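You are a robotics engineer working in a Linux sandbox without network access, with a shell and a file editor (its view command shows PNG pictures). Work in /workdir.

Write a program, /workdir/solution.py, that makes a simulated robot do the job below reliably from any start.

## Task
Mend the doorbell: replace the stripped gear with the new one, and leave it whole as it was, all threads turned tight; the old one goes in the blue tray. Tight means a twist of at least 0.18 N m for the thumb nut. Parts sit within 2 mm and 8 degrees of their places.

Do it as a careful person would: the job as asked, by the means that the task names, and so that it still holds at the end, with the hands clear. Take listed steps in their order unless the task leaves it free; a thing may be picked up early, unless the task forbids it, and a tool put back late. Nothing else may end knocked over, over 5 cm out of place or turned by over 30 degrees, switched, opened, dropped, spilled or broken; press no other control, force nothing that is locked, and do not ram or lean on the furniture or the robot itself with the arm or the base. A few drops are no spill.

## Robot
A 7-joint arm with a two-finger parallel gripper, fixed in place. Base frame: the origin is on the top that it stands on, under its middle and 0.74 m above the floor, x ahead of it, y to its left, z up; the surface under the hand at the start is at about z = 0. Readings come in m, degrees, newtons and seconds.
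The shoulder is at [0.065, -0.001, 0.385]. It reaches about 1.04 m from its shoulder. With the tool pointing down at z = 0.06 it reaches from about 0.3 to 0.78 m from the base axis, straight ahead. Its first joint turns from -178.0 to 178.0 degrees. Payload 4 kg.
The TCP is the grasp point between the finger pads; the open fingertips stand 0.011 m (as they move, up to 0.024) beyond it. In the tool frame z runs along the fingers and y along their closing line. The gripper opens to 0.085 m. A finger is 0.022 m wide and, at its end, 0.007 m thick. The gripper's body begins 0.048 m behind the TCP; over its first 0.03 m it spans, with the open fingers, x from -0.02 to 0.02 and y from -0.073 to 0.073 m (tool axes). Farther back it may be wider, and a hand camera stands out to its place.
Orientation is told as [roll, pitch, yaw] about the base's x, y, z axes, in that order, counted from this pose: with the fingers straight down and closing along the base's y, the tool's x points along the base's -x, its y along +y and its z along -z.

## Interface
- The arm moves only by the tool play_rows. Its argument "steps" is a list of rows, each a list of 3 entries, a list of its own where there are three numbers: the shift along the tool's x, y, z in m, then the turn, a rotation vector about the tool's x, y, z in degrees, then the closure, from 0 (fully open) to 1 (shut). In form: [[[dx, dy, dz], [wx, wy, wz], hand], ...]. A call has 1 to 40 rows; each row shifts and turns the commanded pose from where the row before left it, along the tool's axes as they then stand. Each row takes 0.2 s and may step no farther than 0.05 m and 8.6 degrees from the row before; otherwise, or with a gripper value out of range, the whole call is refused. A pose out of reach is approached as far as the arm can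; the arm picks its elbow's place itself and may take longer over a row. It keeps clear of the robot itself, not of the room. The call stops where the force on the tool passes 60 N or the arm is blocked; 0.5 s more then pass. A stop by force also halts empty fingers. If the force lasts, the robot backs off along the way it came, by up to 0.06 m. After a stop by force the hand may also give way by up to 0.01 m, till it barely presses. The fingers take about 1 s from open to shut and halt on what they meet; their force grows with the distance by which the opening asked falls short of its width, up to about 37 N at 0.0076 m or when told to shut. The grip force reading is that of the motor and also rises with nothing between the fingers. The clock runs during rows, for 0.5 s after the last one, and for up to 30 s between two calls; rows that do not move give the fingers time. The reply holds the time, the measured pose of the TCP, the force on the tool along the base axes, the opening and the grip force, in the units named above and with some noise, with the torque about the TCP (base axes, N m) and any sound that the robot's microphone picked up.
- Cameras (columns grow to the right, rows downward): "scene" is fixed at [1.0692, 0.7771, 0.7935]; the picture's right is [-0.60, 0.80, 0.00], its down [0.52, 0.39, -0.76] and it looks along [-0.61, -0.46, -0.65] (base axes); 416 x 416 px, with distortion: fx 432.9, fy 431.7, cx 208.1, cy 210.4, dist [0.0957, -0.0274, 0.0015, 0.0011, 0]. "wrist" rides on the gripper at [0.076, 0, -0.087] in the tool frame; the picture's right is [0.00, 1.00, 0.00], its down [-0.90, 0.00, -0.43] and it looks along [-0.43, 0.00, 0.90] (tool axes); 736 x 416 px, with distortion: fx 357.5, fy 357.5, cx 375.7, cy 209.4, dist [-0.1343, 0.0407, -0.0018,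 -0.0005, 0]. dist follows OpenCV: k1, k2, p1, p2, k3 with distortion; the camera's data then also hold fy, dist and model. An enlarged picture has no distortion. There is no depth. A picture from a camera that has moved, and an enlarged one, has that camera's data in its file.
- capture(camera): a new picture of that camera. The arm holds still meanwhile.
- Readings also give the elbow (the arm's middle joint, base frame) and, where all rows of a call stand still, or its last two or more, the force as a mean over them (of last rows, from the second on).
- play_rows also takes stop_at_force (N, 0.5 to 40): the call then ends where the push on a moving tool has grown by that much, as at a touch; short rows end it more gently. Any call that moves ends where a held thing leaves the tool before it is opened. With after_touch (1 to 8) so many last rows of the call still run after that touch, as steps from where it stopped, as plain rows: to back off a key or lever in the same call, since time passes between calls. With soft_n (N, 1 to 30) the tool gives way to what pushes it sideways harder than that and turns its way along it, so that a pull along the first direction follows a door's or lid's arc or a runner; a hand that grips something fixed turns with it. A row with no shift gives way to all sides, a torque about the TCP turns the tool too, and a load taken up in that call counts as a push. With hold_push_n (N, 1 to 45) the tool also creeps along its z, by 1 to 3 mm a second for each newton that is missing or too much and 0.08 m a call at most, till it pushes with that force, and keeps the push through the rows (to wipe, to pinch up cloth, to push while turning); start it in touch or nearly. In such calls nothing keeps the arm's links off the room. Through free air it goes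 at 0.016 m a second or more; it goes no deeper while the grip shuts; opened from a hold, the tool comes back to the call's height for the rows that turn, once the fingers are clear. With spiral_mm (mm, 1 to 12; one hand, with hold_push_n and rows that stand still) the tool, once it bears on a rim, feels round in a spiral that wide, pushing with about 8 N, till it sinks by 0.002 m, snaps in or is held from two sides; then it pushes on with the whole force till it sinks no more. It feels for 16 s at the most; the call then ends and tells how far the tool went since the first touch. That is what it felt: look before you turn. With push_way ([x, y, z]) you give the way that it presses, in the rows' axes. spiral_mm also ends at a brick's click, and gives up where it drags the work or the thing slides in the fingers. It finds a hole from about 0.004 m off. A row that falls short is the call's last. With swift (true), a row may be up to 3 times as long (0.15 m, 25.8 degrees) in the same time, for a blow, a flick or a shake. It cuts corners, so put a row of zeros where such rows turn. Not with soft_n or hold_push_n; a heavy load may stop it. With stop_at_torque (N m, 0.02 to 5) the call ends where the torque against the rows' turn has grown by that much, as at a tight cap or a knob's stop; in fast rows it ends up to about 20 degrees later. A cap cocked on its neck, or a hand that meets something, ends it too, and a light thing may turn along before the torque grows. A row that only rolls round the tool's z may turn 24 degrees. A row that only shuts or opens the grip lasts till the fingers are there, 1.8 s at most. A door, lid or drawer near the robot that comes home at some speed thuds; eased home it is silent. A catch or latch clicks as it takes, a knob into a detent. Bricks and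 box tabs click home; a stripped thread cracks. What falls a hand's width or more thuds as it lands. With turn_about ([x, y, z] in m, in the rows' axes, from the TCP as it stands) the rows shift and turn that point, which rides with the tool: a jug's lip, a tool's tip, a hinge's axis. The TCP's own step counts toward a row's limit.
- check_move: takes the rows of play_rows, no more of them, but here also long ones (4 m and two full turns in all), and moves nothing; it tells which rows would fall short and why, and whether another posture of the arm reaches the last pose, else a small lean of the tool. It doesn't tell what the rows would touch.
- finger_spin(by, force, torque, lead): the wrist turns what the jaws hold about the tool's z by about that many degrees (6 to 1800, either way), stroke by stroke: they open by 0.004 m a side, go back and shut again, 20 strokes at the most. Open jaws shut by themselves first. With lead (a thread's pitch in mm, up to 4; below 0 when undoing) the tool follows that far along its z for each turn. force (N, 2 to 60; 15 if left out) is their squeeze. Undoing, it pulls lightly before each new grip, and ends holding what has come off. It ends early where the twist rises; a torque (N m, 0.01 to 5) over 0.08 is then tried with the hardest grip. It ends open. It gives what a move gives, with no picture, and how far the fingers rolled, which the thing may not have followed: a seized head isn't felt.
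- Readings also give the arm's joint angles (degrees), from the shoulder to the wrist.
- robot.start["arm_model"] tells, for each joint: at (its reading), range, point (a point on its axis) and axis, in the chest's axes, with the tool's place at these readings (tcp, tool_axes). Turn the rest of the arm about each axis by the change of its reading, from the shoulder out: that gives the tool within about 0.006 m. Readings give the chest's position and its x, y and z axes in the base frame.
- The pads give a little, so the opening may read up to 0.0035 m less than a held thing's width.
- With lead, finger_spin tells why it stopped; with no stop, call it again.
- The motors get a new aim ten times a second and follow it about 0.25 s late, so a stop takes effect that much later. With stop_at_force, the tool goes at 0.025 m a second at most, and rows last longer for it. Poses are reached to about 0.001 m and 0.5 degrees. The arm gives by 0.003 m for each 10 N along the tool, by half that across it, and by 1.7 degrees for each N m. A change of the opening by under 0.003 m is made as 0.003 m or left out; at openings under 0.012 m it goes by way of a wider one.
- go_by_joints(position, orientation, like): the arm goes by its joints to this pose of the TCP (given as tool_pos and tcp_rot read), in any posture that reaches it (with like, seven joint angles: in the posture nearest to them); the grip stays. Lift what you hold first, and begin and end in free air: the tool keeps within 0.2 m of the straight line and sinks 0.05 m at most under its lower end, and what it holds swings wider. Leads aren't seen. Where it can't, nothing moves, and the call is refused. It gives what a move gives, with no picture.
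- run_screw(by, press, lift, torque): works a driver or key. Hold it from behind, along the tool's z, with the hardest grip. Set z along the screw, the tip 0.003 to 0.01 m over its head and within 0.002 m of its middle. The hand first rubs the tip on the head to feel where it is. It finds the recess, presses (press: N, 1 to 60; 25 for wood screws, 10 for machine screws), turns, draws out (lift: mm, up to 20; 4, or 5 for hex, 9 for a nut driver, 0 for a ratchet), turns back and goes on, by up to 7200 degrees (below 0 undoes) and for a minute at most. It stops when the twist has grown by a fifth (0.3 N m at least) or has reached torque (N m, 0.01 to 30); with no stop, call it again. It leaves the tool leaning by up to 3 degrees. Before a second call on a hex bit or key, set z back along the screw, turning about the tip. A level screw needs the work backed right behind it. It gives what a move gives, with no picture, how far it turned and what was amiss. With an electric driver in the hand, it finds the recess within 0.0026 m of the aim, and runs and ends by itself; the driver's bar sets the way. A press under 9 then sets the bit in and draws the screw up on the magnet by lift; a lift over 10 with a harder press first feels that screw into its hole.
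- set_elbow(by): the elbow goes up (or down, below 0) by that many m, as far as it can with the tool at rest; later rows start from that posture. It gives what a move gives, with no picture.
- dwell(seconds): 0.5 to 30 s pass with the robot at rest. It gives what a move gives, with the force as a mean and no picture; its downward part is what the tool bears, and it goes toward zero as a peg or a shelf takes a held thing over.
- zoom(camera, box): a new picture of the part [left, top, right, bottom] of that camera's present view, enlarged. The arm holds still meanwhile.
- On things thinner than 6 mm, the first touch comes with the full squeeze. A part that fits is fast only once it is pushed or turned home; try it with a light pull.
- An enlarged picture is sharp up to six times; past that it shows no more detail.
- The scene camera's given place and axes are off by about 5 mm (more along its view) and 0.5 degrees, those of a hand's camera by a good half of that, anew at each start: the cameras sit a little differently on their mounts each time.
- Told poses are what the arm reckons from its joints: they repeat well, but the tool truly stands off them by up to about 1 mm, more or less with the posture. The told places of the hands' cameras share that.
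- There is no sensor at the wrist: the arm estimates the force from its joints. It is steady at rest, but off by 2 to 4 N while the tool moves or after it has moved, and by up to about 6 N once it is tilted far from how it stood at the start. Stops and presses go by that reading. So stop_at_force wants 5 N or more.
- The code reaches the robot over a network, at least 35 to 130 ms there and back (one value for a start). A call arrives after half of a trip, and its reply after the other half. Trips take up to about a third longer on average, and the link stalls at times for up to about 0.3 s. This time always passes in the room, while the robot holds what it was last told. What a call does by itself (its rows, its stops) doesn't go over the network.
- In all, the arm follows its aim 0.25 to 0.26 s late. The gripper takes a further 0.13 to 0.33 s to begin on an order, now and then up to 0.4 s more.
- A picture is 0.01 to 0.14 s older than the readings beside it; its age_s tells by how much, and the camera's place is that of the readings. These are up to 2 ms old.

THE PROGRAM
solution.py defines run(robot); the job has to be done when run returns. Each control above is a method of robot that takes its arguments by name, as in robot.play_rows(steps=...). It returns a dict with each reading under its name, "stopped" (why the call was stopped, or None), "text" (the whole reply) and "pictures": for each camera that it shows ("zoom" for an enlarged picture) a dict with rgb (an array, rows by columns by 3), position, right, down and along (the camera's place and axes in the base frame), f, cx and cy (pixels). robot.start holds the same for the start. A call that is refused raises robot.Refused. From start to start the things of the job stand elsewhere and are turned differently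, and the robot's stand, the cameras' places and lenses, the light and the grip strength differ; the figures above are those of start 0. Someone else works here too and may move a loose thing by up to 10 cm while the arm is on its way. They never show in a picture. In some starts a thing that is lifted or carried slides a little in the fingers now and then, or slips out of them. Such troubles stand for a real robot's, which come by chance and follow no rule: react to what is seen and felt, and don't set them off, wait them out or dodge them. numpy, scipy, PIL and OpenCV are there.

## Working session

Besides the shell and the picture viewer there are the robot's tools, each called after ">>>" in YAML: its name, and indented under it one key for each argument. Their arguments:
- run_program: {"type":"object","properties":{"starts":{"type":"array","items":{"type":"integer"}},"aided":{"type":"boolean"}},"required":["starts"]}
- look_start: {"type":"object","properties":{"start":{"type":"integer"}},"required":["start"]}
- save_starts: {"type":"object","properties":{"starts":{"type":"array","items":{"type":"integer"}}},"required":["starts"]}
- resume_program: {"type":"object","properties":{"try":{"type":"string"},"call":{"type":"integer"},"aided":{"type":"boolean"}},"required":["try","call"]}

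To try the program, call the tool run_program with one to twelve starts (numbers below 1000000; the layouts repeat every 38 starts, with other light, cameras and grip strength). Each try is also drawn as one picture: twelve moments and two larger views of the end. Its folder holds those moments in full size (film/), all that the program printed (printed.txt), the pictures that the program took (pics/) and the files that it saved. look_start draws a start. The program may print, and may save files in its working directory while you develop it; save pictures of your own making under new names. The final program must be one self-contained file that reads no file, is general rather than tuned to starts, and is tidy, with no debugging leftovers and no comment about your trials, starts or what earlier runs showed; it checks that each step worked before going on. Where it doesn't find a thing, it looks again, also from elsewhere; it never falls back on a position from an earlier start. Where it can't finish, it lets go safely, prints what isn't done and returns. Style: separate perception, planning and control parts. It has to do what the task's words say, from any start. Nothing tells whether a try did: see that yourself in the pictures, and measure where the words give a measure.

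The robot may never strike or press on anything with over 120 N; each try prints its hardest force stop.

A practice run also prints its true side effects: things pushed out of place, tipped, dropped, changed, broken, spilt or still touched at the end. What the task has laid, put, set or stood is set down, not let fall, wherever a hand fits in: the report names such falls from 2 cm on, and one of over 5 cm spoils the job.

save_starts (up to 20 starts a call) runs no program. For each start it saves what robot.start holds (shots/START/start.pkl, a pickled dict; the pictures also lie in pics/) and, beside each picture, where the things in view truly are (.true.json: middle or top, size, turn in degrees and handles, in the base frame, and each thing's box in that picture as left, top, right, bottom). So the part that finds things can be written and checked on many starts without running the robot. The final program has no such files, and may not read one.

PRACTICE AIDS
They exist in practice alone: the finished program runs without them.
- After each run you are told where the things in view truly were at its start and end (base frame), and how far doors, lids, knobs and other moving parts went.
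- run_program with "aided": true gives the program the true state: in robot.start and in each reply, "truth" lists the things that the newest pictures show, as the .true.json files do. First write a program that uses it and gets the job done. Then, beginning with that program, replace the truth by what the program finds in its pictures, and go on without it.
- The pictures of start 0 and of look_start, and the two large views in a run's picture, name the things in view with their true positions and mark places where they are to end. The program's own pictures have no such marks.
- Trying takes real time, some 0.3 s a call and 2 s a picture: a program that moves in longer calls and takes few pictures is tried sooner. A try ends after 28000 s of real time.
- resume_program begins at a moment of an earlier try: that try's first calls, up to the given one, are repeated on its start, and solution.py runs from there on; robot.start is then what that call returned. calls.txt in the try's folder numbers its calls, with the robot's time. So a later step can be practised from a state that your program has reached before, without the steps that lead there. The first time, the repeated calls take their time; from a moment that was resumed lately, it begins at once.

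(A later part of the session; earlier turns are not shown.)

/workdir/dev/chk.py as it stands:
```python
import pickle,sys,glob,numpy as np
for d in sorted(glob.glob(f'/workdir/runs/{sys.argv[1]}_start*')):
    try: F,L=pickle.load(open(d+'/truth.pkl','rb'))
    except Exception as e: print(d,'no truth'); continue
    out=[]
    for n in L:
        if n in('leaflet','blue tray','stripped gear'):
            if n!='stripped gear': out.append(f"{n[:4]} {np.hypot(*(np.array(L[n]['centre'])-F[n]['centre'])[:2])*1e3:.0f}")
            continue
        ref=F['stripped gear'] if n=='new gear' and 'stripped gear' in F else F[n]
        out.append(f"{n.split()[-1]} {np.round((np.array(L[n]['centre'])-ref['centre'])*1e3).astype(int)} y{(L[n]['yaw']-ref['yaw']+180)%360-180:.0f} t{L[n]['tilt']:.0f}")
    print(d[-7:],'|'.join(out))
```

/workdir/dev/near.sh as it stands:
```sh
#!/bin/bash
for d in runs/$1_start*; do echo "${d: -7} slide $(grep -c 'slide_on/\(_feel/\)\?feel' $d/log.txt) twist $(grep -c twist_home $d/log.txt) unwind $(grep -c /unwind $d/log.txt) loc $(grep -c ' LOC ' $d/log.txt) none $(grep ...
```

```bash
cd /workdir; dev/near.sh 048; python dev/chk.py 048 2>&1 | tail -12; grep "TRUE brass\|LOC\|SAY" runs/048_start216/log.txt | cut -c1-150 | head -30
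```

```text
tart213 slide 5 twist 1 unwind 1 loc 1 none 0 low 0 stops: 
tart215 slide 5 twist 3 unwind 0 loc 3 none 0 low 1 stops:  1 : the held thing left the tool; the commanded pose;
tart216 slide 5 twist 1 unwind 0 loc 3 none 0 low 2 stops:  1 : the held thing left the tool; the commanded pose;
tart217 slide 5 twist 1 unwind 0 loc 2 none 0 low 0 stops:  1 : the held thing left the tool; the commanded pose;
tart218 slide 5 twist 1 unwind 1 loc 2 none 0 low 1 stops: 
tart219 slide 6 twist 3 unwind 0 loc 1 none 0 low 0 stops: 
tart221 slide 6 twist 1 unwind 1 loc 1 none 0 low 0 stops: 
tart213 gear [-1  0  0] y-180 t0|gong [ 1 -1  0] y0 t0|nut [0 0 0] y179 t0|blue 0|leaf 0|pinion [0 0 0] y0 t0|striker [1 0 0] y0 t0
tart215 gear [0 0 0] y-90 t0|gong [1 0 0] y-8 t0|nut [0 0 0] y-154 t0|blue 0|leaf 0|striker [1 0 0] y0 t0|pinion [0 0 0] y-180 t0
tart216 gear [0 0 0] y-180 t0|gong [0 1 0] y140 t0|nut [0 0 0] y-147 t0|leaf 0|blue 0|pinion [0 0 0] y0 t0|striker [1 0 0] y0 t0
tart217 gear [0 0 0] y-90 t180|gong [ 0 -1  0] y-1 t0|nut [0 0 0] y-145 t0|leaf 0|blue 0|pinion [0 0 0] y0 t0|striker [-1  0  0] y0 t0
tart218 gear [0 0 0] y0 t0|gong [-1 -1  0] y-1 t0|nut [0 0 0] y-165 t0|leaf 0|blue 0|pinion [0 0 0] y0 t0|striker [ 0 -1  0] y0 t0
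tart219 gear [0 0 0] y-180 t0|gong [-1  0  0] y0 t0|nut [0 0 0] y-169 t0|leaf 0|blue 0|pinion [0 0 0] y0 t0|striker [0 0 0] y0 t0
tart221 gear [0 0 0] y0 t0|gong [0 0 0] y0 t0|nut [0 0 0] y-152 t0|blue 0|leaf 0|pinion [1 0 0] y0 t0|striker [1 0 0] y0 t0
        TRUE brass gong (0.601, -0.163, 0.059) 135.0 0 0.036
    LOC gear [ 0.7356 -0.2212 -0.002 ] yaw -14.1 lean 0.1 score 0.189 from [ 0.735 -0.219  0.004] cpu 14.2 ERR [-0.4 -0.2 -2. ] yaw -0.1 truetilt 0
    SAY Held up, as the new gear slipped out of the fingers.
    LOC gear [ 0.735  -0.2208 -0.0013] yaw -14.6 lean 0.6 score 0.186 from [ 0.734 -0.221  0.004] cpu 13.1 ERR [-1.   1.2 -1.3] yaw -0.6 truetilt 0
        TRUE brass gong (0.601, -0.162, 0.059) 135.0 0 0.036
        TRUE brass gong (0.601, -0.162, 0.128) 135.0 0 0.105
        TRUE brass gong (0.452, -0.228, 0.075) 135.0 0 0.052
        TRUE brass gong (0.453, -0.229, 0.075) 135.0 0 0.052
        TRUE brass gong (0.454, -0.228, 0.023) 135.0 0 0.0
        TRUE brass gong (0.437, -0.188, 0.023) 135.0 0 0.0
    LOC gong [ 0.4369 -0.1893 -0.0005] yaw -4.0 lean 2.0 score 0.090 from [ 0.439 -0.192  0.023] cpu 9.7 ERR [-0.3 -0.5 -0.5] yaw -0.0 truetilt 0
        TRUE brass gong (0.437, -0.187, 0.023) 135.0 0 0.0
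        TRUE brass gong (0.438, -0.187, 0.074) 135.0 0 0.051
        TRUE brass gong (0.601, -0.161, 0.127) -85.0 0 0.103
        TRUE brass gong (0.601, -0.162, 0.127) -85.0 0 0.104
        TRUE brass gong (0.6, -0.162, 0.12) -85.0 0 0.096
        TRUE brass gong (0.601, -0.162, 0.119) -85.0 0 0.096
        TRUE brass gong (0.601, -0.162, 0.059) -85.0 0 0.036
    SAY The doorbell is mended.
```

```bash
cd /workdir; grep -n "LOC\|SAY\|GRASP\|unwind" runs/048_start215/log.txt | cut -c1-170; ls runs/048_start220 2>/dev/null
```

```text
41:    LOC gear [ 0.7222  0.1944 -0.0009] yaw -3.7 lean 0.7 score 0.288 from [0.72  0.195 0.004] cpu 13.1 ERR [ 1.1 -1.6 -1. ] yaw 0.3 truetilt 0
42:    GRASP new gear lean 0 w 0.0355 grip 11.25 plain True tilt 0 rest [0. 0.] wt -9 cpu 0.4
127:    GRASP gong lean 0 w 0.026 grip 45 plain True tilt 0 rest [0. 0.] wt 7 cpu 0.2
161:    GRASP striker lean 0 w 0.028 grip 0 plain True tilt 0 rest [0. 0.] wt 52 cpu 0.7
192:    GRASP pinion lean 0 w 0.018 grip 0 plain True tilt 0 rest [0. 0.] wt -38 cpu 0.6
205:    SAY Held up, as the pinion slipped out of the fingers.
225:    LOC pinion [0.4521 0.4973 0.0013] yaw -179.1 lean 0.8 score 0.139 from [0.453 0.498 0.012] cpu 29.1 ERR [ 1.  -0.6  0.8] yaw -0.1 truetilt 0
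226:    GRASP pinion lean 0 w 0.018 grip 0 plain True tilt 0 rest [0. 0.] wt 129 cpu 0.1
263:    GRASP stripped gear lean 0 w 0.0355 grip 11.25 plain True tilt 0 rest [0. 0.] wt -25 cpu 0.4
290:    GRASP new gear lean 0 w 0.0355 grip 348.75 plain True tilt 0 rest [0. 0.] wt -32 cpu 0.0
321:    GRASP pinion lean 0 w 0.018 grip 0 plain True tilt 0 rest [0. 0.] wt 127 cpu 0.1
350:    GRASP striker lean 0 w 0.028 grip 0 plain True tilt 0 rest [0. 0.] wt 58 cpu 0.0
381:    GRASP gong lean 0 w 0.026 grip 45 plain True tilt 0 rest [0. 0.] wt 21 cpu 0.0
414:    GRASP thumb nut lean 0 w 0.025 grip 255 plain True tilt 0 rest [0. 0.] wt -8 cpu 0.2
438:    LOC nut [0.4991 0.2646 0.0006] yaw 1.8 lean 0.5 score 0.210 from [0.498 0.267 0.012] cpu 9.4 ERR [ 1.  -1.4  1.1] yaw 0.8 truetilt 0
439:    GRASP thumb nut lean 0 w 0.025 grip 15 plain True tilt 0 rest [0. 0.] wt -14 cpu 0.0
552:    SAY The doorbell is mended.
```

>>> run_program:
  starts: [222,223,224,225,226,227,228,229]
  aided: true

```text
start 222: the program ran to its end; ended at 641 s after 328 calls; force stops 0; side effects: none; picture: runs/049_start222/film.png
truly, at the start (base frame, m): new gear middle [0.682, -0.255, 0.004], turned -82.0 degrees; brass gong middle [0.495, -0.127, 0.059], turned 135.0 degrees; thumb nut middle [0.495, -0.127, 0.094], turned 135.0 degrees; scrap top [0.318, 0.021, 0.004], turned 131.0 degrees; leaflet middle [0.298, -0.307, 0.133], turned 117.0 degrees; blue tray middle [0.318, 0.021, 0.013], turned 131.0 degrees
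truly, at the end (base frame, m): brass gong middle [0.495, -0.127, 0.059], turned 133.0 degrees; thumb nut middle [0.495, -0.127, 0.094], turned -19.0 degrees; stripped gear middle [0.318, 0.024, 0.008], turned -152.0 degrees; scrap top [0.318, 0.021, 0.004], turned 131.0 degrees; leaflet middle [0.298, -0.307, 0.133], turned 117.0 degrees; blue tray middle [0.318, 0.021, 0.013], turned 131.0 degrees
striker slipped. The doorbell is mended.

start 223: the program ran to its end; ended at 794 s after 390 calls; force stops 0; side effects: none; picture: runs/049_start223/film.png
truly, at the start (base frame, m): new gear middle [0.531, 0.478, 0.004], turned 146.0 degrees; brass gong middle [0.54, 0.36, 0.059], turned -180.0 degrees; thumb nut middle [0.54, 0.36, 0.094], turned -180.0 degrees; scrap top [0.31, 0.34, 0.004], turned 176.0 degrees; maple block middle [0.006, 0.415, 0.01], turned -90.0 degrees; maple block middle [-0.066, 0.415, 0.01], turned -89.0 degrees; walnut strip middle [0.014, 0.26, 0.01], turned -89.0 degrees; blue tray middle [0.31, 0.34, 0.013], turned 176.0 degrees; walnut strip middle [-0.039, 0.26, 0.01], turned -89.0 degrees; maple block middle [-0.138, 0.415, 0.01], turned -90.0 degrees; walnut strip middle [-0.092, 0.26, 0.01], turned -89.0 degrees
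truly, at the end (base frame, m): brass gong middle [0.539, 0.361, 0.059], turned 179.0 degrees; thumb nut middle [0.54, 0.36, 0.094], turned 30.0 degrees; stripped gear middle [0.311, 0.343, 0.008], turned 162.0 degrees; scrap top [0.31, 0.34, 0.004], turned 176.0 degrees; leaflet middle [0.373, 0.145, 0.133], turned 178.0 degrees; blue tray middle [0.31, 0.34, 0.013], turned 176.0 degrees
stripped gear slipped. striker slipped. The doorbell is mended.

start 224: the program ran to its end; ended at 576 s after 295 calls; force stops 0; side effects: none; picture: runs/049_start224/film.png
truly, at the start (base frame, m): new gear middle [0.688, -0.074, 0.004], turned -66.0 degrees; brass gong middle [0.53, -0.092, 0.059], turned 135.0 degrees; thumb nut middle [0.53, -0.092, 0.094], turned 135.0 degrees; scrap top [0.354, 0.056, 0.004], turned 131.0 degrees; blue tray middle [0.354, 0.056, 0.013], turned 131.0 degrees; leaflet middle [0.267, -0.285, 0.133], turned 128.0 degrees
truly, at the end (base frame, m): brass gong middle [0.53, -0.092, 0.059], turned 135.0 degrees; thumb nut middle [0.53, -0.092, 0.094], turned -20.0 degrees; stripped gear middle [0.352, 0.057, 0.008], turned -150.0 degrees; scrap top [0.354, 0.057, 0.004], turned 131.0 degrees; blue tray middle [0.354, 0.057, 0.013], turned 131.0 degrees; leaflet middle [0.267, -0.285, 0.133], turned 128.0 degrees
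The doorbell is mended.

start 225: the program ran to its end; ended at 635 s after 330 calls; force stops 0; side effects: none; picture: runs/049_start225/film.png
truly, at the start (base frame, m): new gear middle [0.5, 0.506, 0.004], turned 47.0 degrees; brass gong middle [0.49, 0.41, 0.059], turned -180.0 degrees; thumb nut middle [0.49, 0.41, 0.094], turned -180.0 degrees; scrap top [0.26, 0.39, 0.004], turned 176.0 degrees; leaflet middle [0.432, 0.13, 0.133], turned -172.0 degrees
truly, at the end (base frame, m): brass gong middle [0.489, 0.41, 0.059], turned 180.0 degrees; thumb nut middle [0.49, 0.41, 0.094], turned 0.0 degrees; stripped gear middle [0.26, 0.391, 0.008], turned -104.0 degrees; scrap top [0.26, 0.39, 0.004], turned 176.0 degrees; leaflet middle [0.432, 0.13, 0.133], turned -172.0 degrees; blue tray middle [0.26, 0.39, 0.013], turned 176.0 degrees
The doorbell is mended.

start 226: the program ran to its end; ended at 583 s after 301 calls; force stops 0; side effects: none; picture: runs/049_start226/film.png
truly, at the start (base frame, m): new gear middle [0.701, -0.153, 0.004], turned -127.0 degrees; brass gong middle [0.566, -0.127, 0.059], turned 135.0 degrees; thumb nut middle [0.566, -0.127, 0.094], turned 135.0 degrees; scrap top [0.389, 0.021, 0.004], turned 131.0 degrees; leaflet middle [0.358, -0.281, 0.133], turned 151.0 degrees
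truly, at the end (base frame, m): brass gong middle [0.566, -0.127, 0.059], turned 135.0 degrees; thumb nut middle [0.566, -0.127, 0.094], turned -18.0 degrees; stripped gear middle [0.39, 0.021, 0.008], turned -152.0 degrees; scrap top [0.389, 0.021, 0.004], turned 131.0 degrees; leaflet middle [0.358, -0.281, 0.133], turned 151.0 degrees; blue tray middle [0.389, 0.021, 0.013], turned 131.0 degrees
The doorbell is mended.

start 227: the program ran to its end; ended at 769 s after 322 calls; force stops 0; side effects: none; picture: runs/049_start227/film.png
truly, at the start (base frame, m): new gear middle [0.775, -0.333, 0.004], turned 52.0 degrees; brass gong middle [0.636, -0.127, 0.059], turned 135.0 degrees; thumb nut middle [0.636, -0.127, 0.094], turned 135.0 degrees; scrap top [0.46, 0.021, 0.004], turned 131.0 degrees; blue tray middle [0.46, 0.021, 0.013], turned 131.0 degrees; leaflet middle [0.401, -0.369, 0.133], turned 151.0 degrees
truly, at the end (base frame, m): steel pinion middle [0.598, 0.045, 0.012], turned 135.0 degrees; red striker middle [0.696, -0.275, 0.005], turned -135.0 degrees; brass gong middle [0.364, -0.092, 0.023], turned 135.0 degrees; thumb nut middle [0.462, -0.144, 0.012], turned -136.0 degrees; stripped gear middle [0.459, 0.021, 0.008], turned -149.0 degrees; scrap top [0.46, 0.021, 0.004], turned 131.0 degrees; leaflet middle [0.401, -0.369, 0.133], turned 151.0 degrees; blue tray middle [0.46, 0.021, 0.013], turned 131.0 degrees
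new gear slipped. Stopped, as the new gear wasn't found within reach. Not done: put on the new gear; put on the pinion; put on the striker; put on the gong; screw on the thumb nut

start 228: the program ran to its end; ended at 648 s after 317 calls; force stops 0; side effects: none; picture: runs/049_start228/film.png
truly, at the start (base frame, m): new gear middle [0.798, 0.231, 0.004], turned -127.0 degrees; brass gong middle [0.59, 0.41, 0.059], turned -180.0 degrees; thumb nut middle [0.59, 0.41, 0.094], turned -180.0 degrees; scrap top [0.36, 0.39, 0.004], turned 176.0 degrees; leaflet middle [0.495, 0.161, 0.133], turned 176.0 degrees; blue tray middle [0.36, 0.39, 0.013], turned 176.0 degrees
truly, at the end (base frame, m): brass gong middle [0.59, 0.411, 0.059], turned 180.0 degrees; thumb nut middle [0.59, 0.41, 0.094], turned -121.0 degrees; stripped gear middle [0.359, 0.388, 0.008], turned -107.0 degrees; scrap top [0.36, 0.39, 0.004], turned 176.0 degrees; leaflet middle [0.495, 0.161, 0.133], turned 176.0 degrees; blue tray middle [0.36, 0.39, 0.013], turned 176.0 degrees
The doorbell is mended.

start 229: the program ran to its end; ended at 636 s after 332 calls; force stops 0; side effects: none; picture: runs/049_start229/film.png
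truly, at the start (base frame, m): new gear middle [0.647, 0.29, 0.004], turned -169.0 degrees; brass gong middle [0.49, 0.41, 0.059], turned -180.0 degrees; thumb nut middle [0.49, 0.41, 0.094], turned -180.0 degrees; scrap top [0.26, 0.39, 0.004], turned 176.0 degrees; blue tray middle [0.26, 0.39, 0.013], turned 176.0 degrees; walnut strip middle [-0.036, 0.31, 0.01], turned -89.0 degrees; maple block middle [-0.044, 0.465, 0.01], turned -90.0 degrees
truly, at the end (base frame, m): brass gong middle [0.49, 0.411, 0.059], turned -180.0 degrees; thumb nut middle [0.49, 0.41, 0.094], turned 0.0 degrees; stripped gear middle [0.259, 0.392, 0.008], turned -104.0 degrees; blue tray middle [0.26, 0.39, 0.013], turned 176.0 degrees; leaflet middle [0.516, 0.107, 0.133], turned 168.0 degrees
The doorbell is mended.
```

```bash
cd /workdir; dev/near.sh 049; python dev/chk.py 049 2>&1 | tail -12
```

```text
tart222 slide 5 twist 1 unwind 0 loc 2 none 0 low 0 stops:  1 : the held thing left the tool; the commanded pose;
tart223 slide 5 twist 1 unwind 1 loc 4 none 0 low 1 stops:  2 : the held thing left the tool; the commanded pose;
tart224 slide 5 twist 1 unwind 0 loc 1 none 0 low 0 stops: 
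tart225 slide 8 twist 1 unwind 0 loc 1 none 0 low 0 stops: 
tart226 slide 5 twist 1 unwind 1 loc 1 none 0 low 0 stops: 
tart227 slide 0 twist 0 unwind 2 loc 13 none 0 low 0 stops:  1 : the held thing left the tool; the commanded pose;
tart228 slide 6 twist 1 unwind 0 loc 1 none 0 low 0 stops: 
tart229 slide 5 twist 1 unwind 0 loc 2 none 0 low 0 stops: 
tart222 gear [0 1 0] y0 t0|gong [0 0 0] y-2 t0|nut [0 0 0] y-154 t0|leaf 0|blue 0|pinion [0 0 0] y0 t0|striker [0 0 0] y0 t0
tart223 gear [1 0 0] y-90 t0|gong [-1  1  0] y-1 t0|nut [0 0 0] y-150 t0|blue 0|leaf 0|pinion [0 0 0] y1 t0|striker [-1  0  0] y-179 t0
tart224 gear [0 0 0] y0 t0|gong [0 0 0] y0 t0|nut [0 0 0] y-155 t0|blue 1|leaf 0|pinion [0 0 0] y0 t0|striker [0 1 0] y0 t0
tart225 gear [1 0 0] y-180 t0|gong [-1  0  0] y0 t0|nut [0 0 0] y-180 t0|leaf 0|blue 0|pinion [0 0 0] y0 t0|striker [0 1 0] y0 t0
tart226 gear [0 1 0] y90 t0|gong [0 0 0] y0 t0|nut [0 0 0] y-153 t0|leaf 0|blue 0|pinion [0 0 0] y0 t0|striker [0 0 0] y0 t0
tart227 gear [ -32 -469  -27] y-118 t180|gong [-272   35  -36] y0 t0|nut [-174  -17  -82] y89 t0|blue 0|leaf 0|pinion [-38 172 -27] y0 t0|striker [  60 -148  -40] y0 t0
tart228 gear [0 0 0] y0 t0|gong [0 1 0] y0 t0|nut [0 0 0] y59 t0|leaf 0|blue 0|pinion [0 0 0] y0 t0|striker [1 0 0] y0 t0|square [0 0 0] y0 t0
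tart229 gear [1 0 0] y-91 t0|gong [0 1 0] y0 t0|nut [0 0 0] y-180 t0|blue 0|leaf 0|pinion [0 0 0] y0 t0|striker [-1  1  0] y0 t0
```

```bash
cd /workdir; n=$(grep -n "SAY" runs/049_start227/log.txt | head -1 | cut -d: -f1); sed -n "$((n-22)),\$p" runs/049_start227/log.txt | grep -v "capture\|zoom" | cut -c1-200 | head -110
```

```text
        TRUE stripped gear (0.459, 0.021, 0.008) -149.0 0 0.004
177 set_down/release/let_go/open steps=1 t 351.9 [0.4588, 0.021, 0.0293] [0.1, -0.2, -138.0] F [0.8, 0.4, -0.6] Tz -0.1 w 0.0502 j3 -16 j7 -4  
178 set_down/release/rise/move steps=2 t 353.0 [0.459, 0.021, 0.0748] [0.2, -0.1, -138.0] F [0.5, 0.1, -0.2] Tz -0.06 w 0.0502 j3 -22 j7 0  
    FIT gear [0.4584 0.0208 0.0044] yaw 30.7 lean 0.0 score 0.226 d [-0.3  0.1  0.3] cpu 0.2 ERR [-0.6 -0.2  0.3] yaw -0.3 truetilt 0
180 scrap/look_at_tray/travel/move steps=3 t 354.7 [0.4591, 0.0213, 0.1505] [0.0, 0.3, -138.0] F [0.3, -0.3, -0.9] Tz 0.07 w 0.0502 j3 -31 j7 7  
    GRASP new gear lean 0 w 0.0355 grip 11.25 plain True tilt 0 rest [0. 0.] wt 89 cpu 0.1
182 pick_up/find/travel/move steps=9 t 357.9 [0.5358, -0.2283, 0.0735] [-0.2, 0.2, -116.5] F [0.9, 0.3, 0.4] Tz -0.09 w 0.0502 j3 -36 j7 56  
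183 <genexpr>/pick_up/find/open steps=1 t 358.7 [0.5357, -0.2281, 0.0737] [-0.1, 0.2, -116.5] F [0.7, 0.2, 0.4] Tz -0.06 w 0.0502 j3 -35 j7 56  
    FIT gear [ 0.5363 -0.2279  0.    ] yaw 52.2 lean 0.0 score 0.249 d [-0.  -0.2  0. ] cpu 0.1 ERR [-0.7 -0.9  0. ] yaw 0.2 truetilt 0
185 pick_up/pick/settle/move steps=1 t 359.8 [0.5356, -0.2278, 0.0734] [0.1, -0.2, -116.6] F [0.5, 0.6, -0.3] Tz 0.0 w 0.0502 j3 -35 j7 56  
186 pick_up/pick/settle/move steps=1 t 360.7 [0.5368, -0.2279, 0.0746] [0.1, -0.2, -116.5] F [0.5, 0.2, -0.5] Tz -0.04 w 0.0502 j3 -35 j7 56  
187 <genexpr>/pick_up/pick/feel steps=13 stop_at_forc=8 t 363.9 [0.5359, -0.228, 0.0252] [0.1, -0.2, -116.5] F [0.1, -0.1, 0.0] Tz 0.08 w 0.0502 j3 -33 j7 53  
188 <genexpr>/pick_up/pick/shut steps=1 t 365.3 [0.536, -0.2281, 0.0252] [0.1, -0.2, -116.5] F [0.3, -0.1, 0.4] Tz 0.07 w 0.0353 j3 -33 j7 53  
    FIT gear [ 0.5359 -0.2274  0.    ] yaw 52.2 lean 0.0 score 0.279 d [-0.4  0.5  0. ] cpu 0.1 ERR [-1.1 -0.4  0. ] yaw 0.2 truetilt 0
190 <genexpr>/pick_up/pick/feel steps=13 stop_at_forc=12 t 368.8 [0.5362, -0.228, 0.0776] [0.1, -0.2, -116.6] F [0.8, -0.4, -0.9] Tz -0.06 w 0.0353 j3 -36 j7 55  
        TRUE new gear (0.537, -0.227, 0.056) 52.0 0 0.052
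191 put_on/slide_on/travel/move steps=19 t 371.6 [0.5978, -0.1874, 0.1284] [0.0, 0.2, -167.2] F [0.6, -0.2, -0.7] Tz -0.01 w 0.0 j3 -26 j7 13 STOP stopped in row 11: the held thing left the tool; the 
        TRUE new gear (0.652, -0.361, 0.017) -21.0 123 -0.001
    SAY Held up, as the new gear slipped out of the fingers.
192 persist/recover/let_go/open steps=1 t 373.0 [0.5978, -0.1874, 0.1284] [0.0, 0.2, -167.1] F [0.5, 0.0, -0.6] Tz -0.01 w 0.03 j3 -26 j7 13  
        TRUE new gear (0.631, -0.624, 0.01) 71.0 160 -0.002
193 persist/recover/feel steps=8 stop_at_forc=20 t 375.2 [0.5981, -0.1877, 0.1582] [0.0, 0.2, -167.2] F [0.8, -0.8, -0.2] Tz 0.0 w 0.03 j3 -27 j7 14  
        TRUE new gear (0.625, -0.617, 0.004) 17.0 180 0.0
194 guesses/search/look_round/open steps=1 t 376.8 [0.5981, -0.1877, 0.1581] [0.0, 0.2, -167.2] F [0.8, -0.6, -0.5] Tz -0.01 w 0.0851 j3 -27 j7 14  
195 look_round/stances/travel/move steps=15 t 380.5 [0.5986, -0.187, 0.17] [0.1, -0.1, -55.0] F [-0.1, -0.8, 0.6] Tz -0.12 w 0.0851 j3 -51 j7 112  
197 look_round/stances/travel/move steps=10 t 383.3 [0.5988, -0.1866, 0.1699] [-0.1, 0.0, -127.6] F [1.3, -1.6, -0.4] Tz -0.02 w 0.0851 j3 -37 j7 48  
199 look_round/stances/travel/move steps=10 t 386.1 [0.599, -0.1865, 0.1691] [-0.1, 0.2, 160.7] F [0.7, 0.3, -2.1] Tz -0.1 w 0.0851 j3 -20 j7 -13  
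201 look_round/stances/travel/move steps=10 t 388.8 [0.5993, -0.1867, 0.1691] [0.0, 0.0, 88.9] F [-0.1, 0.1, -0.2] Tz -0.03 w 0.0851 j3 -2 j7 -73  
203 look_round/stances/travel/move steps=9 t 391.4 [0.5988, -0.1868, 0.1694] [-0.1, 0.2, 16.8] F [-0.3, 0.2, 0.8] Tz -0.05 w 0.0851 j3 17 j7 -133  
205 inspect/stances/travel/move steps=7 t 394.1 [0.3753, -0.0494, 0.1498] [-0.1, -0.1, 51.3] F [0.0, -0.6, -0.3] Tz -0.06 w 0.0851 j3 6 j7 -111  
207 inspect/stances/travel/move steps=16 t 398.0 [0.3762, -0.0503, 0.1496] [0.0, -0.2, 171.6] F [0.0, -0.2, -0.8] Tz -0.07 w 0.0851 j3 -25 j7 -31  
209 inspect/stances/travel/move steps=16 t 402.0 [0.3756, -0.0499, 0.1497] [-0.2, 0.0, -68.5] F [0.1, -0.4, -1.7] Tz -0.1 w 0.0851 j3 -56 j7 60  
    LOC gear [ 0.3469 -0.0477  0.0266] yaw 20.2 lean 76.6 score 0.020 from [ 0.334 -0.043  0.004] cpu 14.5 ERR [-113.5  -65.1   19.5] yaw -10.8 truetilt 0
211 inspect/stances/travel/move steps=10 t 418.0 [0.6956, -0.2513, 0.15] [0.1, -0.1, -81.4] F [0.0, 0.7, 0.0] Tz -0.01 w 0.0851 j3 -51 j7 102  
213 inspect/stances/travel/move steps=16 t 422.2 [0.6958, -0.2518, 0.1505] [0.2, 0.0, 158.2] F [-0.5, -0.5, 0.1] Tz 0.11 w 0.0851 j3 -36 j7 -14  
215 inspect/stances/travel/move steps=16 t 426.2 [0.6961, -0.2516, 0.1503] [-0.2, -0.1, 38.5] F [1.1, -0.6, 0.4] Tz -0.15 w 0.0851 j3 -17 j7 -127  
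    LOC gear [ 0.7087 -0.2605 -0.0011] yaw 41.4 lean 78.3 score 0.033 from [ 0.715 -0.259  0.004] cpu 14.1 ERR [ 80.9 353.7  -4.3] yaw 24.4 truetilt 180
217 look_round/stances/travel/move steps=7 t 443.3 [0.6355, -0.1286, 0.3301] [0.0, -0.2, 23.7] F [0.4, -0.2, -1.1] Tz -0.03 w 0.0851 j3 -16 j7 -150  
219 look_round/stances/travel/move steps=10 t 446.8 [0.6357, -0.1291, 0.3301] [0.3, 0.0, 95.3] F [0.3, 0.1, -0.5] Tz -0.07 w 0.0851 j3 -31 j7 -85  
221 look_round/stances/travel/move steps=10 t 449.6 [0.6348, -0.129, 0.3301] [0.1, 0.0, 167.8] F [-0.7, -0.1, 0.0] Tz 0.06 w 0.0851 j3 -47 j7 -19  
223 look_round/stances/travel/move steps=10 t 452.4 [0.6349, -0.1285, 0.3305] [0.1, 0.3, -120.3] F [-1.3, -0.8, 0.2] Tz -0.07 w 0.0851 j3 -60 j7 48  
225 look_round/stances/travel/move steps=10 t 455.3 [0.635, -0.1288, 0.3304] [0.2, 0.2, -48.3] F [1.0, -1.1, -1.2] Tz -0.01 w 0.0851 j3 -72 j7 116  
227 inspect/stances/travel/move steps=3 t 458.2 [0.6351, -0.1282, 0.4199] [-0.2, -0.1, -48.5] F [-0.2, 0.1, -0.1] Tz -0.07 w 0.0851 j3 -73 j7 121  
228 guesses/inspect/stances/travel/unwind position=[0.6353070756257979, -0.1282621272755505, 0.42000000000000004] orientation=[0, 0, 167.43170738828587] like=[-12.568292611714117, 20, 0, 90, 0, 70, 0]
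229 inspect/stances/travel/move steps=11 t 467.8 [0.241, -0.2651, 0.2684] [0.5, 0.0, -115.4] F [0.8, 1.2, 0.5] Tz 0.0 w 0.0851 j3 -27 j7 111  
231 inspect/stances/travel/move steps=17 t 472.0 [0.2402, -0.2653, 0.329] [-0.1, 0.1, 124.1] F [1.4, -0.2, -1.2] Tz -0.03 w 0.0851 j3 0 j7 0  
233 inspect/stances/travel/move steps=16 t 476.1 [0.241, -0.2649, 0.3293] [-0.3, -0.1, 4.3] F [-0.2, 0.0, -0.4] Tz -0.08 w 0.0851 j3 13 j7 -118  
    LOC gear [ 0.2383 -0.2366  0.0104] yaw 58.1 lean 87.3 score 0.024 from [ 0.227 -0.245  0.004] cpu 16.7 ERR [-224.  -255.5    2.6] yaw 27.1 truetilt 0
235 inspect/stances/travel/move steps=12 t 496.0 [0.6656, -0.3052, 0.1499] [0.2, 0.2, 33.3] F [-0.4, -0.5, -0.8] Tz -0.24 w 0.0851 j3 -1 j7 -120  
237 inspect/stances/travel/move steps=16 t 500.0 [0.6657, -0.3051, 0.1496] [0.0, 0.1, 153.7] F [-1.0, -0.8, -1.8] Tz -0.1 w 0.0851 j3 -22 j7 -8  
239 inspect/stances/travel/move steps=16 t 504.1 [0.6652, -0.3044, 0.1491] [0.0, 0.2, -86.8] F [0.1, -0.5, 0.0] Tz -0.02 w 0.0851 j3 -41 j7 104  
    LOC gear [ 0.6812 -0.2896  0.0041] yaw -32.6 lean 80.9 score 0.022 from [ 0.665 -0.305  0.004] cpu 15.7 ERR [ 53.5 324.5   0.8] yaw 40.4 truetilt 180
241 inspect/stances/travel/move steps=3 t 518.9 [0.6966, -0.251, 0.1501] [-0.1, -0.3, -81.5] F [-0.2, -0.8, -0.8] Tz -0.09 w 0.0851 j3 -41 j7 105  
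243 inspect/stances/travel/move steps=16 t 523.0 [0.6971, -0.2507, 0.1496] [-0.1, -0.1, 158.6] F [1.2, -0.5, 0.5] Tz 0.0 w 0.0851 j3 -24 j7 -9  
245 inspect/stances/travel/move steps=16 t 527.7 [0.6966, -0.2494, 0.1498] [-0.1, 0.0, 38.6] F [0.7, 0.3, 0.1] Tz 0.0 w 0.0851 j3 -2 j7 -121  
    LOC gear [ 0.706  -0.2565  0.0069] yaw 63.4 lean 77.9 score 0.032 from [ 0.713 -0.257  0.004] cpu 16.4 ERR [ 78.2 357.8   3.8] yaw -43.6 truetilt 180
247 look_round/stances/travel/move steps=10 t 544.5 [0.6791, 0.0666, 0.3303] [-0.3, 0.0, 41.9] F [0.7, 0.0, -1.5] Tz -0.07 w 0.0851 j3 -4 j7 -146  
249 look_round/stances/travel/move steps=10 t 547.3 [0.679, 0.0674, 0.3302] [0.1, -0.1, 114.3] F [0.1, -0.1, -0.6] Tz -0.12 w 0.0851 j3 -19 j7 -79  
251 look_round/stances/travel/move steps=10 t 550.0 [0.6788, 0.0666, 0.3307] [-0.1, -0.1, -173.8] F [-0.1, -0.8, 0.1] Tz -0.2 w 0.0851 j3 -33 j7 -12  
253 look_round/stances/travel/move steps=10 t 552.8 [0.6785, 0.0668, 0.3302] [0.2, 0.0, -101.8] F [0.2, -1.5, 0.0] Tz 0.05 w 0.0851 j3 -46 j7 55  
255 look_round/stances/travel/move steps=10 t 555.6 [0.6792, 0.0663, 0.3302] [0.2, -0.1, -29.6] F [-0.2, -0.9, -0.2] Tz 0.03 w 0.0851 j3 -58 j7 124  
257 inspect/stances/travel/move steps=11 t 559.6 [0.3498, -0.1332, 0.1503] [-0.1, 0.2, -84.5] F [-0.1, -0.6, 1.0] Tz -0.02 w 0.0851 j3 -43 j7 70  
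259 inspect/stances/travel/move steps=16 t 563.6 [0.3507, -0.1331, 0.151] [-0.1, -0.1, 155.3] F [0.6, -0.8, 0.3] Tz 0.04 w 0.0851 j3 -11 j7 -14  
261 inspect/stances/travel/move steps=16 t 567.5 [0.3505, -0.1323, 0.1504] [-0.1, 0.0, 35.2] F [0.2, 0.3, 1.1] Tz -0.1 w 0.0851 j3 21 j7 -94  
    LOC gear [ 0.3225 -0.1197  0.0219] yaw -4.9 lean 76.3 score 0.016 from [ 0.307 -0.113  0.004] cpu 15.4 ERR [-139.7 -142.9   14.8] yaw -35.9 truetilt 0
263 look_round/stances/travel/move steps=9 t 583.1 [0.5921, -0.3228, 0.3304] [-0.2, 0.2, 4.9] F [0.7, 0.1, 0.4] Tz 0.11 w 0.0851 j3 36 j7 -131  
265 look_round/stances/travel/move steps=10 t 585.9 [0.5926, -0.3224, 0.3306] [0.1, 0.1, 76.9] F [1.1, -0.6, 0.5] Tz -0.04 w 0.0851 j3 22 j7 -64  
267 look_round/stances/travel/move steps=10 t 588.7 [0.5923, -0.3229, 0.3308] [0.0, 0.0, 148.6] F [-0.9, -0.7, -0.3] Tz 0.01 w 0.0851 j3 7 j7 3  
269 look_round/stances/travel/move steps=9 t 591.3 [0.5918, -0.3235, 0.3303] [0.1, 0.2, -139.2] F [1.1, -0.9, 0.2] Tz -0.02 w 0.0851 j3 -8 j7 70  
271 look_round/stances/travel/move steps=10 t 594.1 [0.5924, -0.323, 0.3309] [0.2, 0.0, -67.2] F [-0.1, 0.6, 1.8] Tz -0.02 w 0.0851 j3 -22 j7 136  
273 inspect/stances/travel/move steps=10 t 597.8 [0.3741, -0.0592, 0.1513] [-0.2, 0.1, -70.8] F [1.2, -0.5, 0.7] Tz -0.13 w 0.0851 j3 -17 j7 98  
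275 inspect/stances/travel/move steps=16 t 601.8 [0.3749, -0.0598, 0.1512] [-0.1, 0.2, 168.9] F [0.4, -0.2, -0.3] Tz -0.05 w 0.0851 j3 14 j7 18  
277 inspect/stances/travel/move steps=16 t 605.8 [0.3747, -0.0592, 0.1512] [-0.1, 0.2, 49.3] F [-0.7, -0.3, 0.0] Tz -0.02 w 0.0851 j3 48 j7 -68  
    LOC gear [ 0.3382 -0.0447  0.0031] yaw 21.9 lean 76.1 score 0.008 from [ 0.322 -0.05   0.004] cpu 16.4 ERR [-122.6  -62.2   -3.9] yaw -9.1 truetilt 0
279 inspect/stances/travel/move steps=16 t 624.5 [0.3008, -0.4885, 0.3305] [0.1, -0.1, -3.7] F [-0.4, -0.1, 0.6] Tz 0.03 w 0.0851 j3 65 j7 -90  
281 inspect/stances/travel/move steps=3 t 626.1 [0.302, -0.4882, 0.4203] [-0.1, -0.1, -3.6] F [0.5, -0.1, -0.3] Tz -0.02 w 0.0851 j3 66 j7 -95  
282 guesses/inspect/stances/travel/unwind position=[0.30096725813158703, -0.48830725296734573, 0.42000000000000004] orientation=[0, 0, 116.26517186400525] like=[-63.73482813599473, 20, 0, 90, 0, 70, 0
283 inspect/stances/travel/move steps=3 t 633.3 [0.3014, -0.4886, 0.3309] [0.2, 0.1, 116.0] F [-0.4, 0.0, 1.2] Tz -0.13 w 0.0851 j3 22 j7 10  
285 inspect/stances/travel/move steps=17 t 637.6 [0.3013, -0.4881, 0.3004] [0.2, -0.1, -123.9] F [0.1, 0.4, -0.3] Tz -0.05 w 0.0851 j3 -7 j7 117  
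    LOC gear [ 0.2969 -0.4986  0.0383] yaw 16.5 lean 75.1 score 0.006 from [ 0.301 -0.488  0.004] cpu 16.4 ERR [-330.8  115.6   35.4] yaw -0.5 truetilt 180
287 inspect/stances/travel/move steps=16 t 656.2 [0.6645, -0.3052, 0.1524] [0.3, 0.2, -86.8] F [0.7, -1.3, 1.3] Tz 0.1 w 0.0851 j3 -14 j7 114  
289 inspect/stances/travel/move steps=16 t 660.3 [0.6633, -0.3054, 0.1491] [0.0, -0.1, 153.1] F [-0.3, -0.2, 0.9] Tz -0.19 w 0.0851 j3 8 j7 4  
291 inspect/stances/travel/move steps=16 t 664.5 [0.6639, -0.305, 0.1493] [0.1, 0.1, 33.3] F [0.9, 0.7, 0.9] Tz -0.17 w 0.0851 j3 30 j7 -108  
    LOC gear [ 0.6691 -0.303   0.017 ] yaw 1.4 lean 73.3 score 0.024 from [ 0.664 -0.305  0.004] cpu 16.1 ERR [ 44.9 317.8  14.1] yaw -15.6 truetilt 180
293 inspect/stances/travel/move steps=3 t 679.4 [0.6966, -0.2496, 0.1494] [0.1, 0.2, 38.6] F [-0.2, 0.3, 0.2] Tz 0.09 w 0.0851 j3 29 j7 -109  
295 inspect/stances/travel/move steps=16 t 683.4 [0.6963, -0.2498, 0.1495] [0.0, 0.1, 158.8] F [1.7, -0.9, 0.8] Tz 0.07 w 0.0851 j3 9 j7 4  
297 inspect/stances/travel/move steps=16 t 687.5 [0.6961, -0.2504, 0.1492] [0.2, -0.1, -81.3] F [0.2, 1.7, 0.4] Tz -0.15 w 0.0851 j3 -13 j7 115  
    LOC gear [ 0.7063 -0.2567  0.0039] yaw 38.4 lean 77.9 score 0.037 from [ 0.715 -0.257  0.004] cpu 15.7 ERR [ 78.5 357.5   0.8] yaw 21.4 truetilt 180
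299 look_round/stances/travel/move steps=9 t 703.5 [0.441, -0.0842, 0.3298] [-0.1, -0.1, -48.7] F [0.8, 1.2, 0.3] Tz -0.07 w 0.0851 j3 -28 j7 134  
301 look_round/stances/travel/move steps=10 t 707.0 [0.4399, -0.084, 0.3292] [-0.1, 0.2, -120.3] F [1.3, -0.8, 0.2] Tz -0.12 w 0.0851 j3 -13 j7 68  
303 look_round/stances/travel/move steps=10 t 709.8 [0.44, -0.0841, 0.3294] [-0.1, 0.1, 167.4] F [-0.3, -0.1, 0.1] Tz -0.15 w 0.0851 j3 0 j7 0  
305 look_round/stances/travel/move steps=10 t 712.6 [0.4395, -0.0842, 0.3291] [0.0, -0.2, 95.1] F [-0.9, 0.3, -0.8] Tz -0.02 w 0.0851 j3 13 j7 -68  
307 look_round/stances/travel/move steps=10 t 715.4 [0.4395, -0.0837, 0.3293] [-0.2, 0.2, 23.3] F [1.3, 1.1, -0.2] Tz -0.12 w 0.0851 j3 27 j7 -136  
309 inspect/stances/travel/move steps=9 t 718.8 [0.5545, -0.4213, 0.2993] [0.3, -0.1, 19.7] F [0.8, 0.6, -0.8] Tz 0.02 w 0.0851 j3 28 j7 -110  
311 inspect/stances/travel/move steps=16 t 722.8 [0.5456, -0.4147, 0.3299] [0.0, 0.2, 139.8] F [0.1, 0.1, -0.1] Tz -0.15 w 0.0851 j3 6 j7 2  
313 inspect/stances/travel/move steps=16 t 726.7 [0.5623, -0.4287, 0.2692] [0.1, 0.1, -100.4] F [-0.2, 0.4, -0.1] Tz -0.15 w 0.0851 j3 -16 j7 115  
    LOC gear [ 0.607  -0.476  -0.0029] yaw -2.4 lean 86.8 score 0.006 from [ 0.605 -0.466  0.004] cpu 18.3 ERR [-16.5 144.7  -6.7] yaw -19.4 truetilt 180
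315 inspect/stances/travel/move steps=7 t 743.9 [0.6967, -0.2513, 0.1499] [0.0, -0.3, -81.7] F [-0.4, 0.0, 1.1] Tz -0.09 w 0.0851 j3 -17 j7 113  
317 inspect/stances/travel/move steps=16 t 747.9 [0.6963, -0.2514, 0.1489] [0.0, -0.1, 158.1] F [-0.6, 0.1, 0.9] Tz -0.03 w 0.0851 j3 4 j7 1  
319 inspect/stances/travel/move steps=16 t 752.1 [0.6963, -0.2508, 0.1493] [0.0, -0.1, 38.5] F [0.8, 1.2, 0.2] Tz -0.13 w 0.0851 j3 25 j7 -110  
    LOC gear [ 0.7058 -0.2561  0.0069] yaw 54.3 lean 77.9 score 0.037 from [ 0.716 -0.259  0.004] cpu 16.0 ERR [ 78.  358.2   3.8] yaw 37.3 truetilt 180
    SAY Stopped, as the new gear wasn't found within reach.
321 withdraw/feel steps=8 stop_at_forc=20 t 767.3 [0.6966, -0.2514, 0.1791] [0.0, -0.1, 38.7] F [0.5, 1.8, 0.6] Tz 0.01 w 0.0851 j3 25 j7 -110  
322 withdraw/move steps=1 t 768.9 [0.6965, -0.2505, 0.2176] [0.0, -0.1, 38.7] F [-0.1, 1.4, 0.1] Tz 0.04 w 0.0851 j3 25 j7 -111  
    SAY Not done: put on the new gear; put on the pinion; put on the striker; put on the gong; screw on the thumb nut
```

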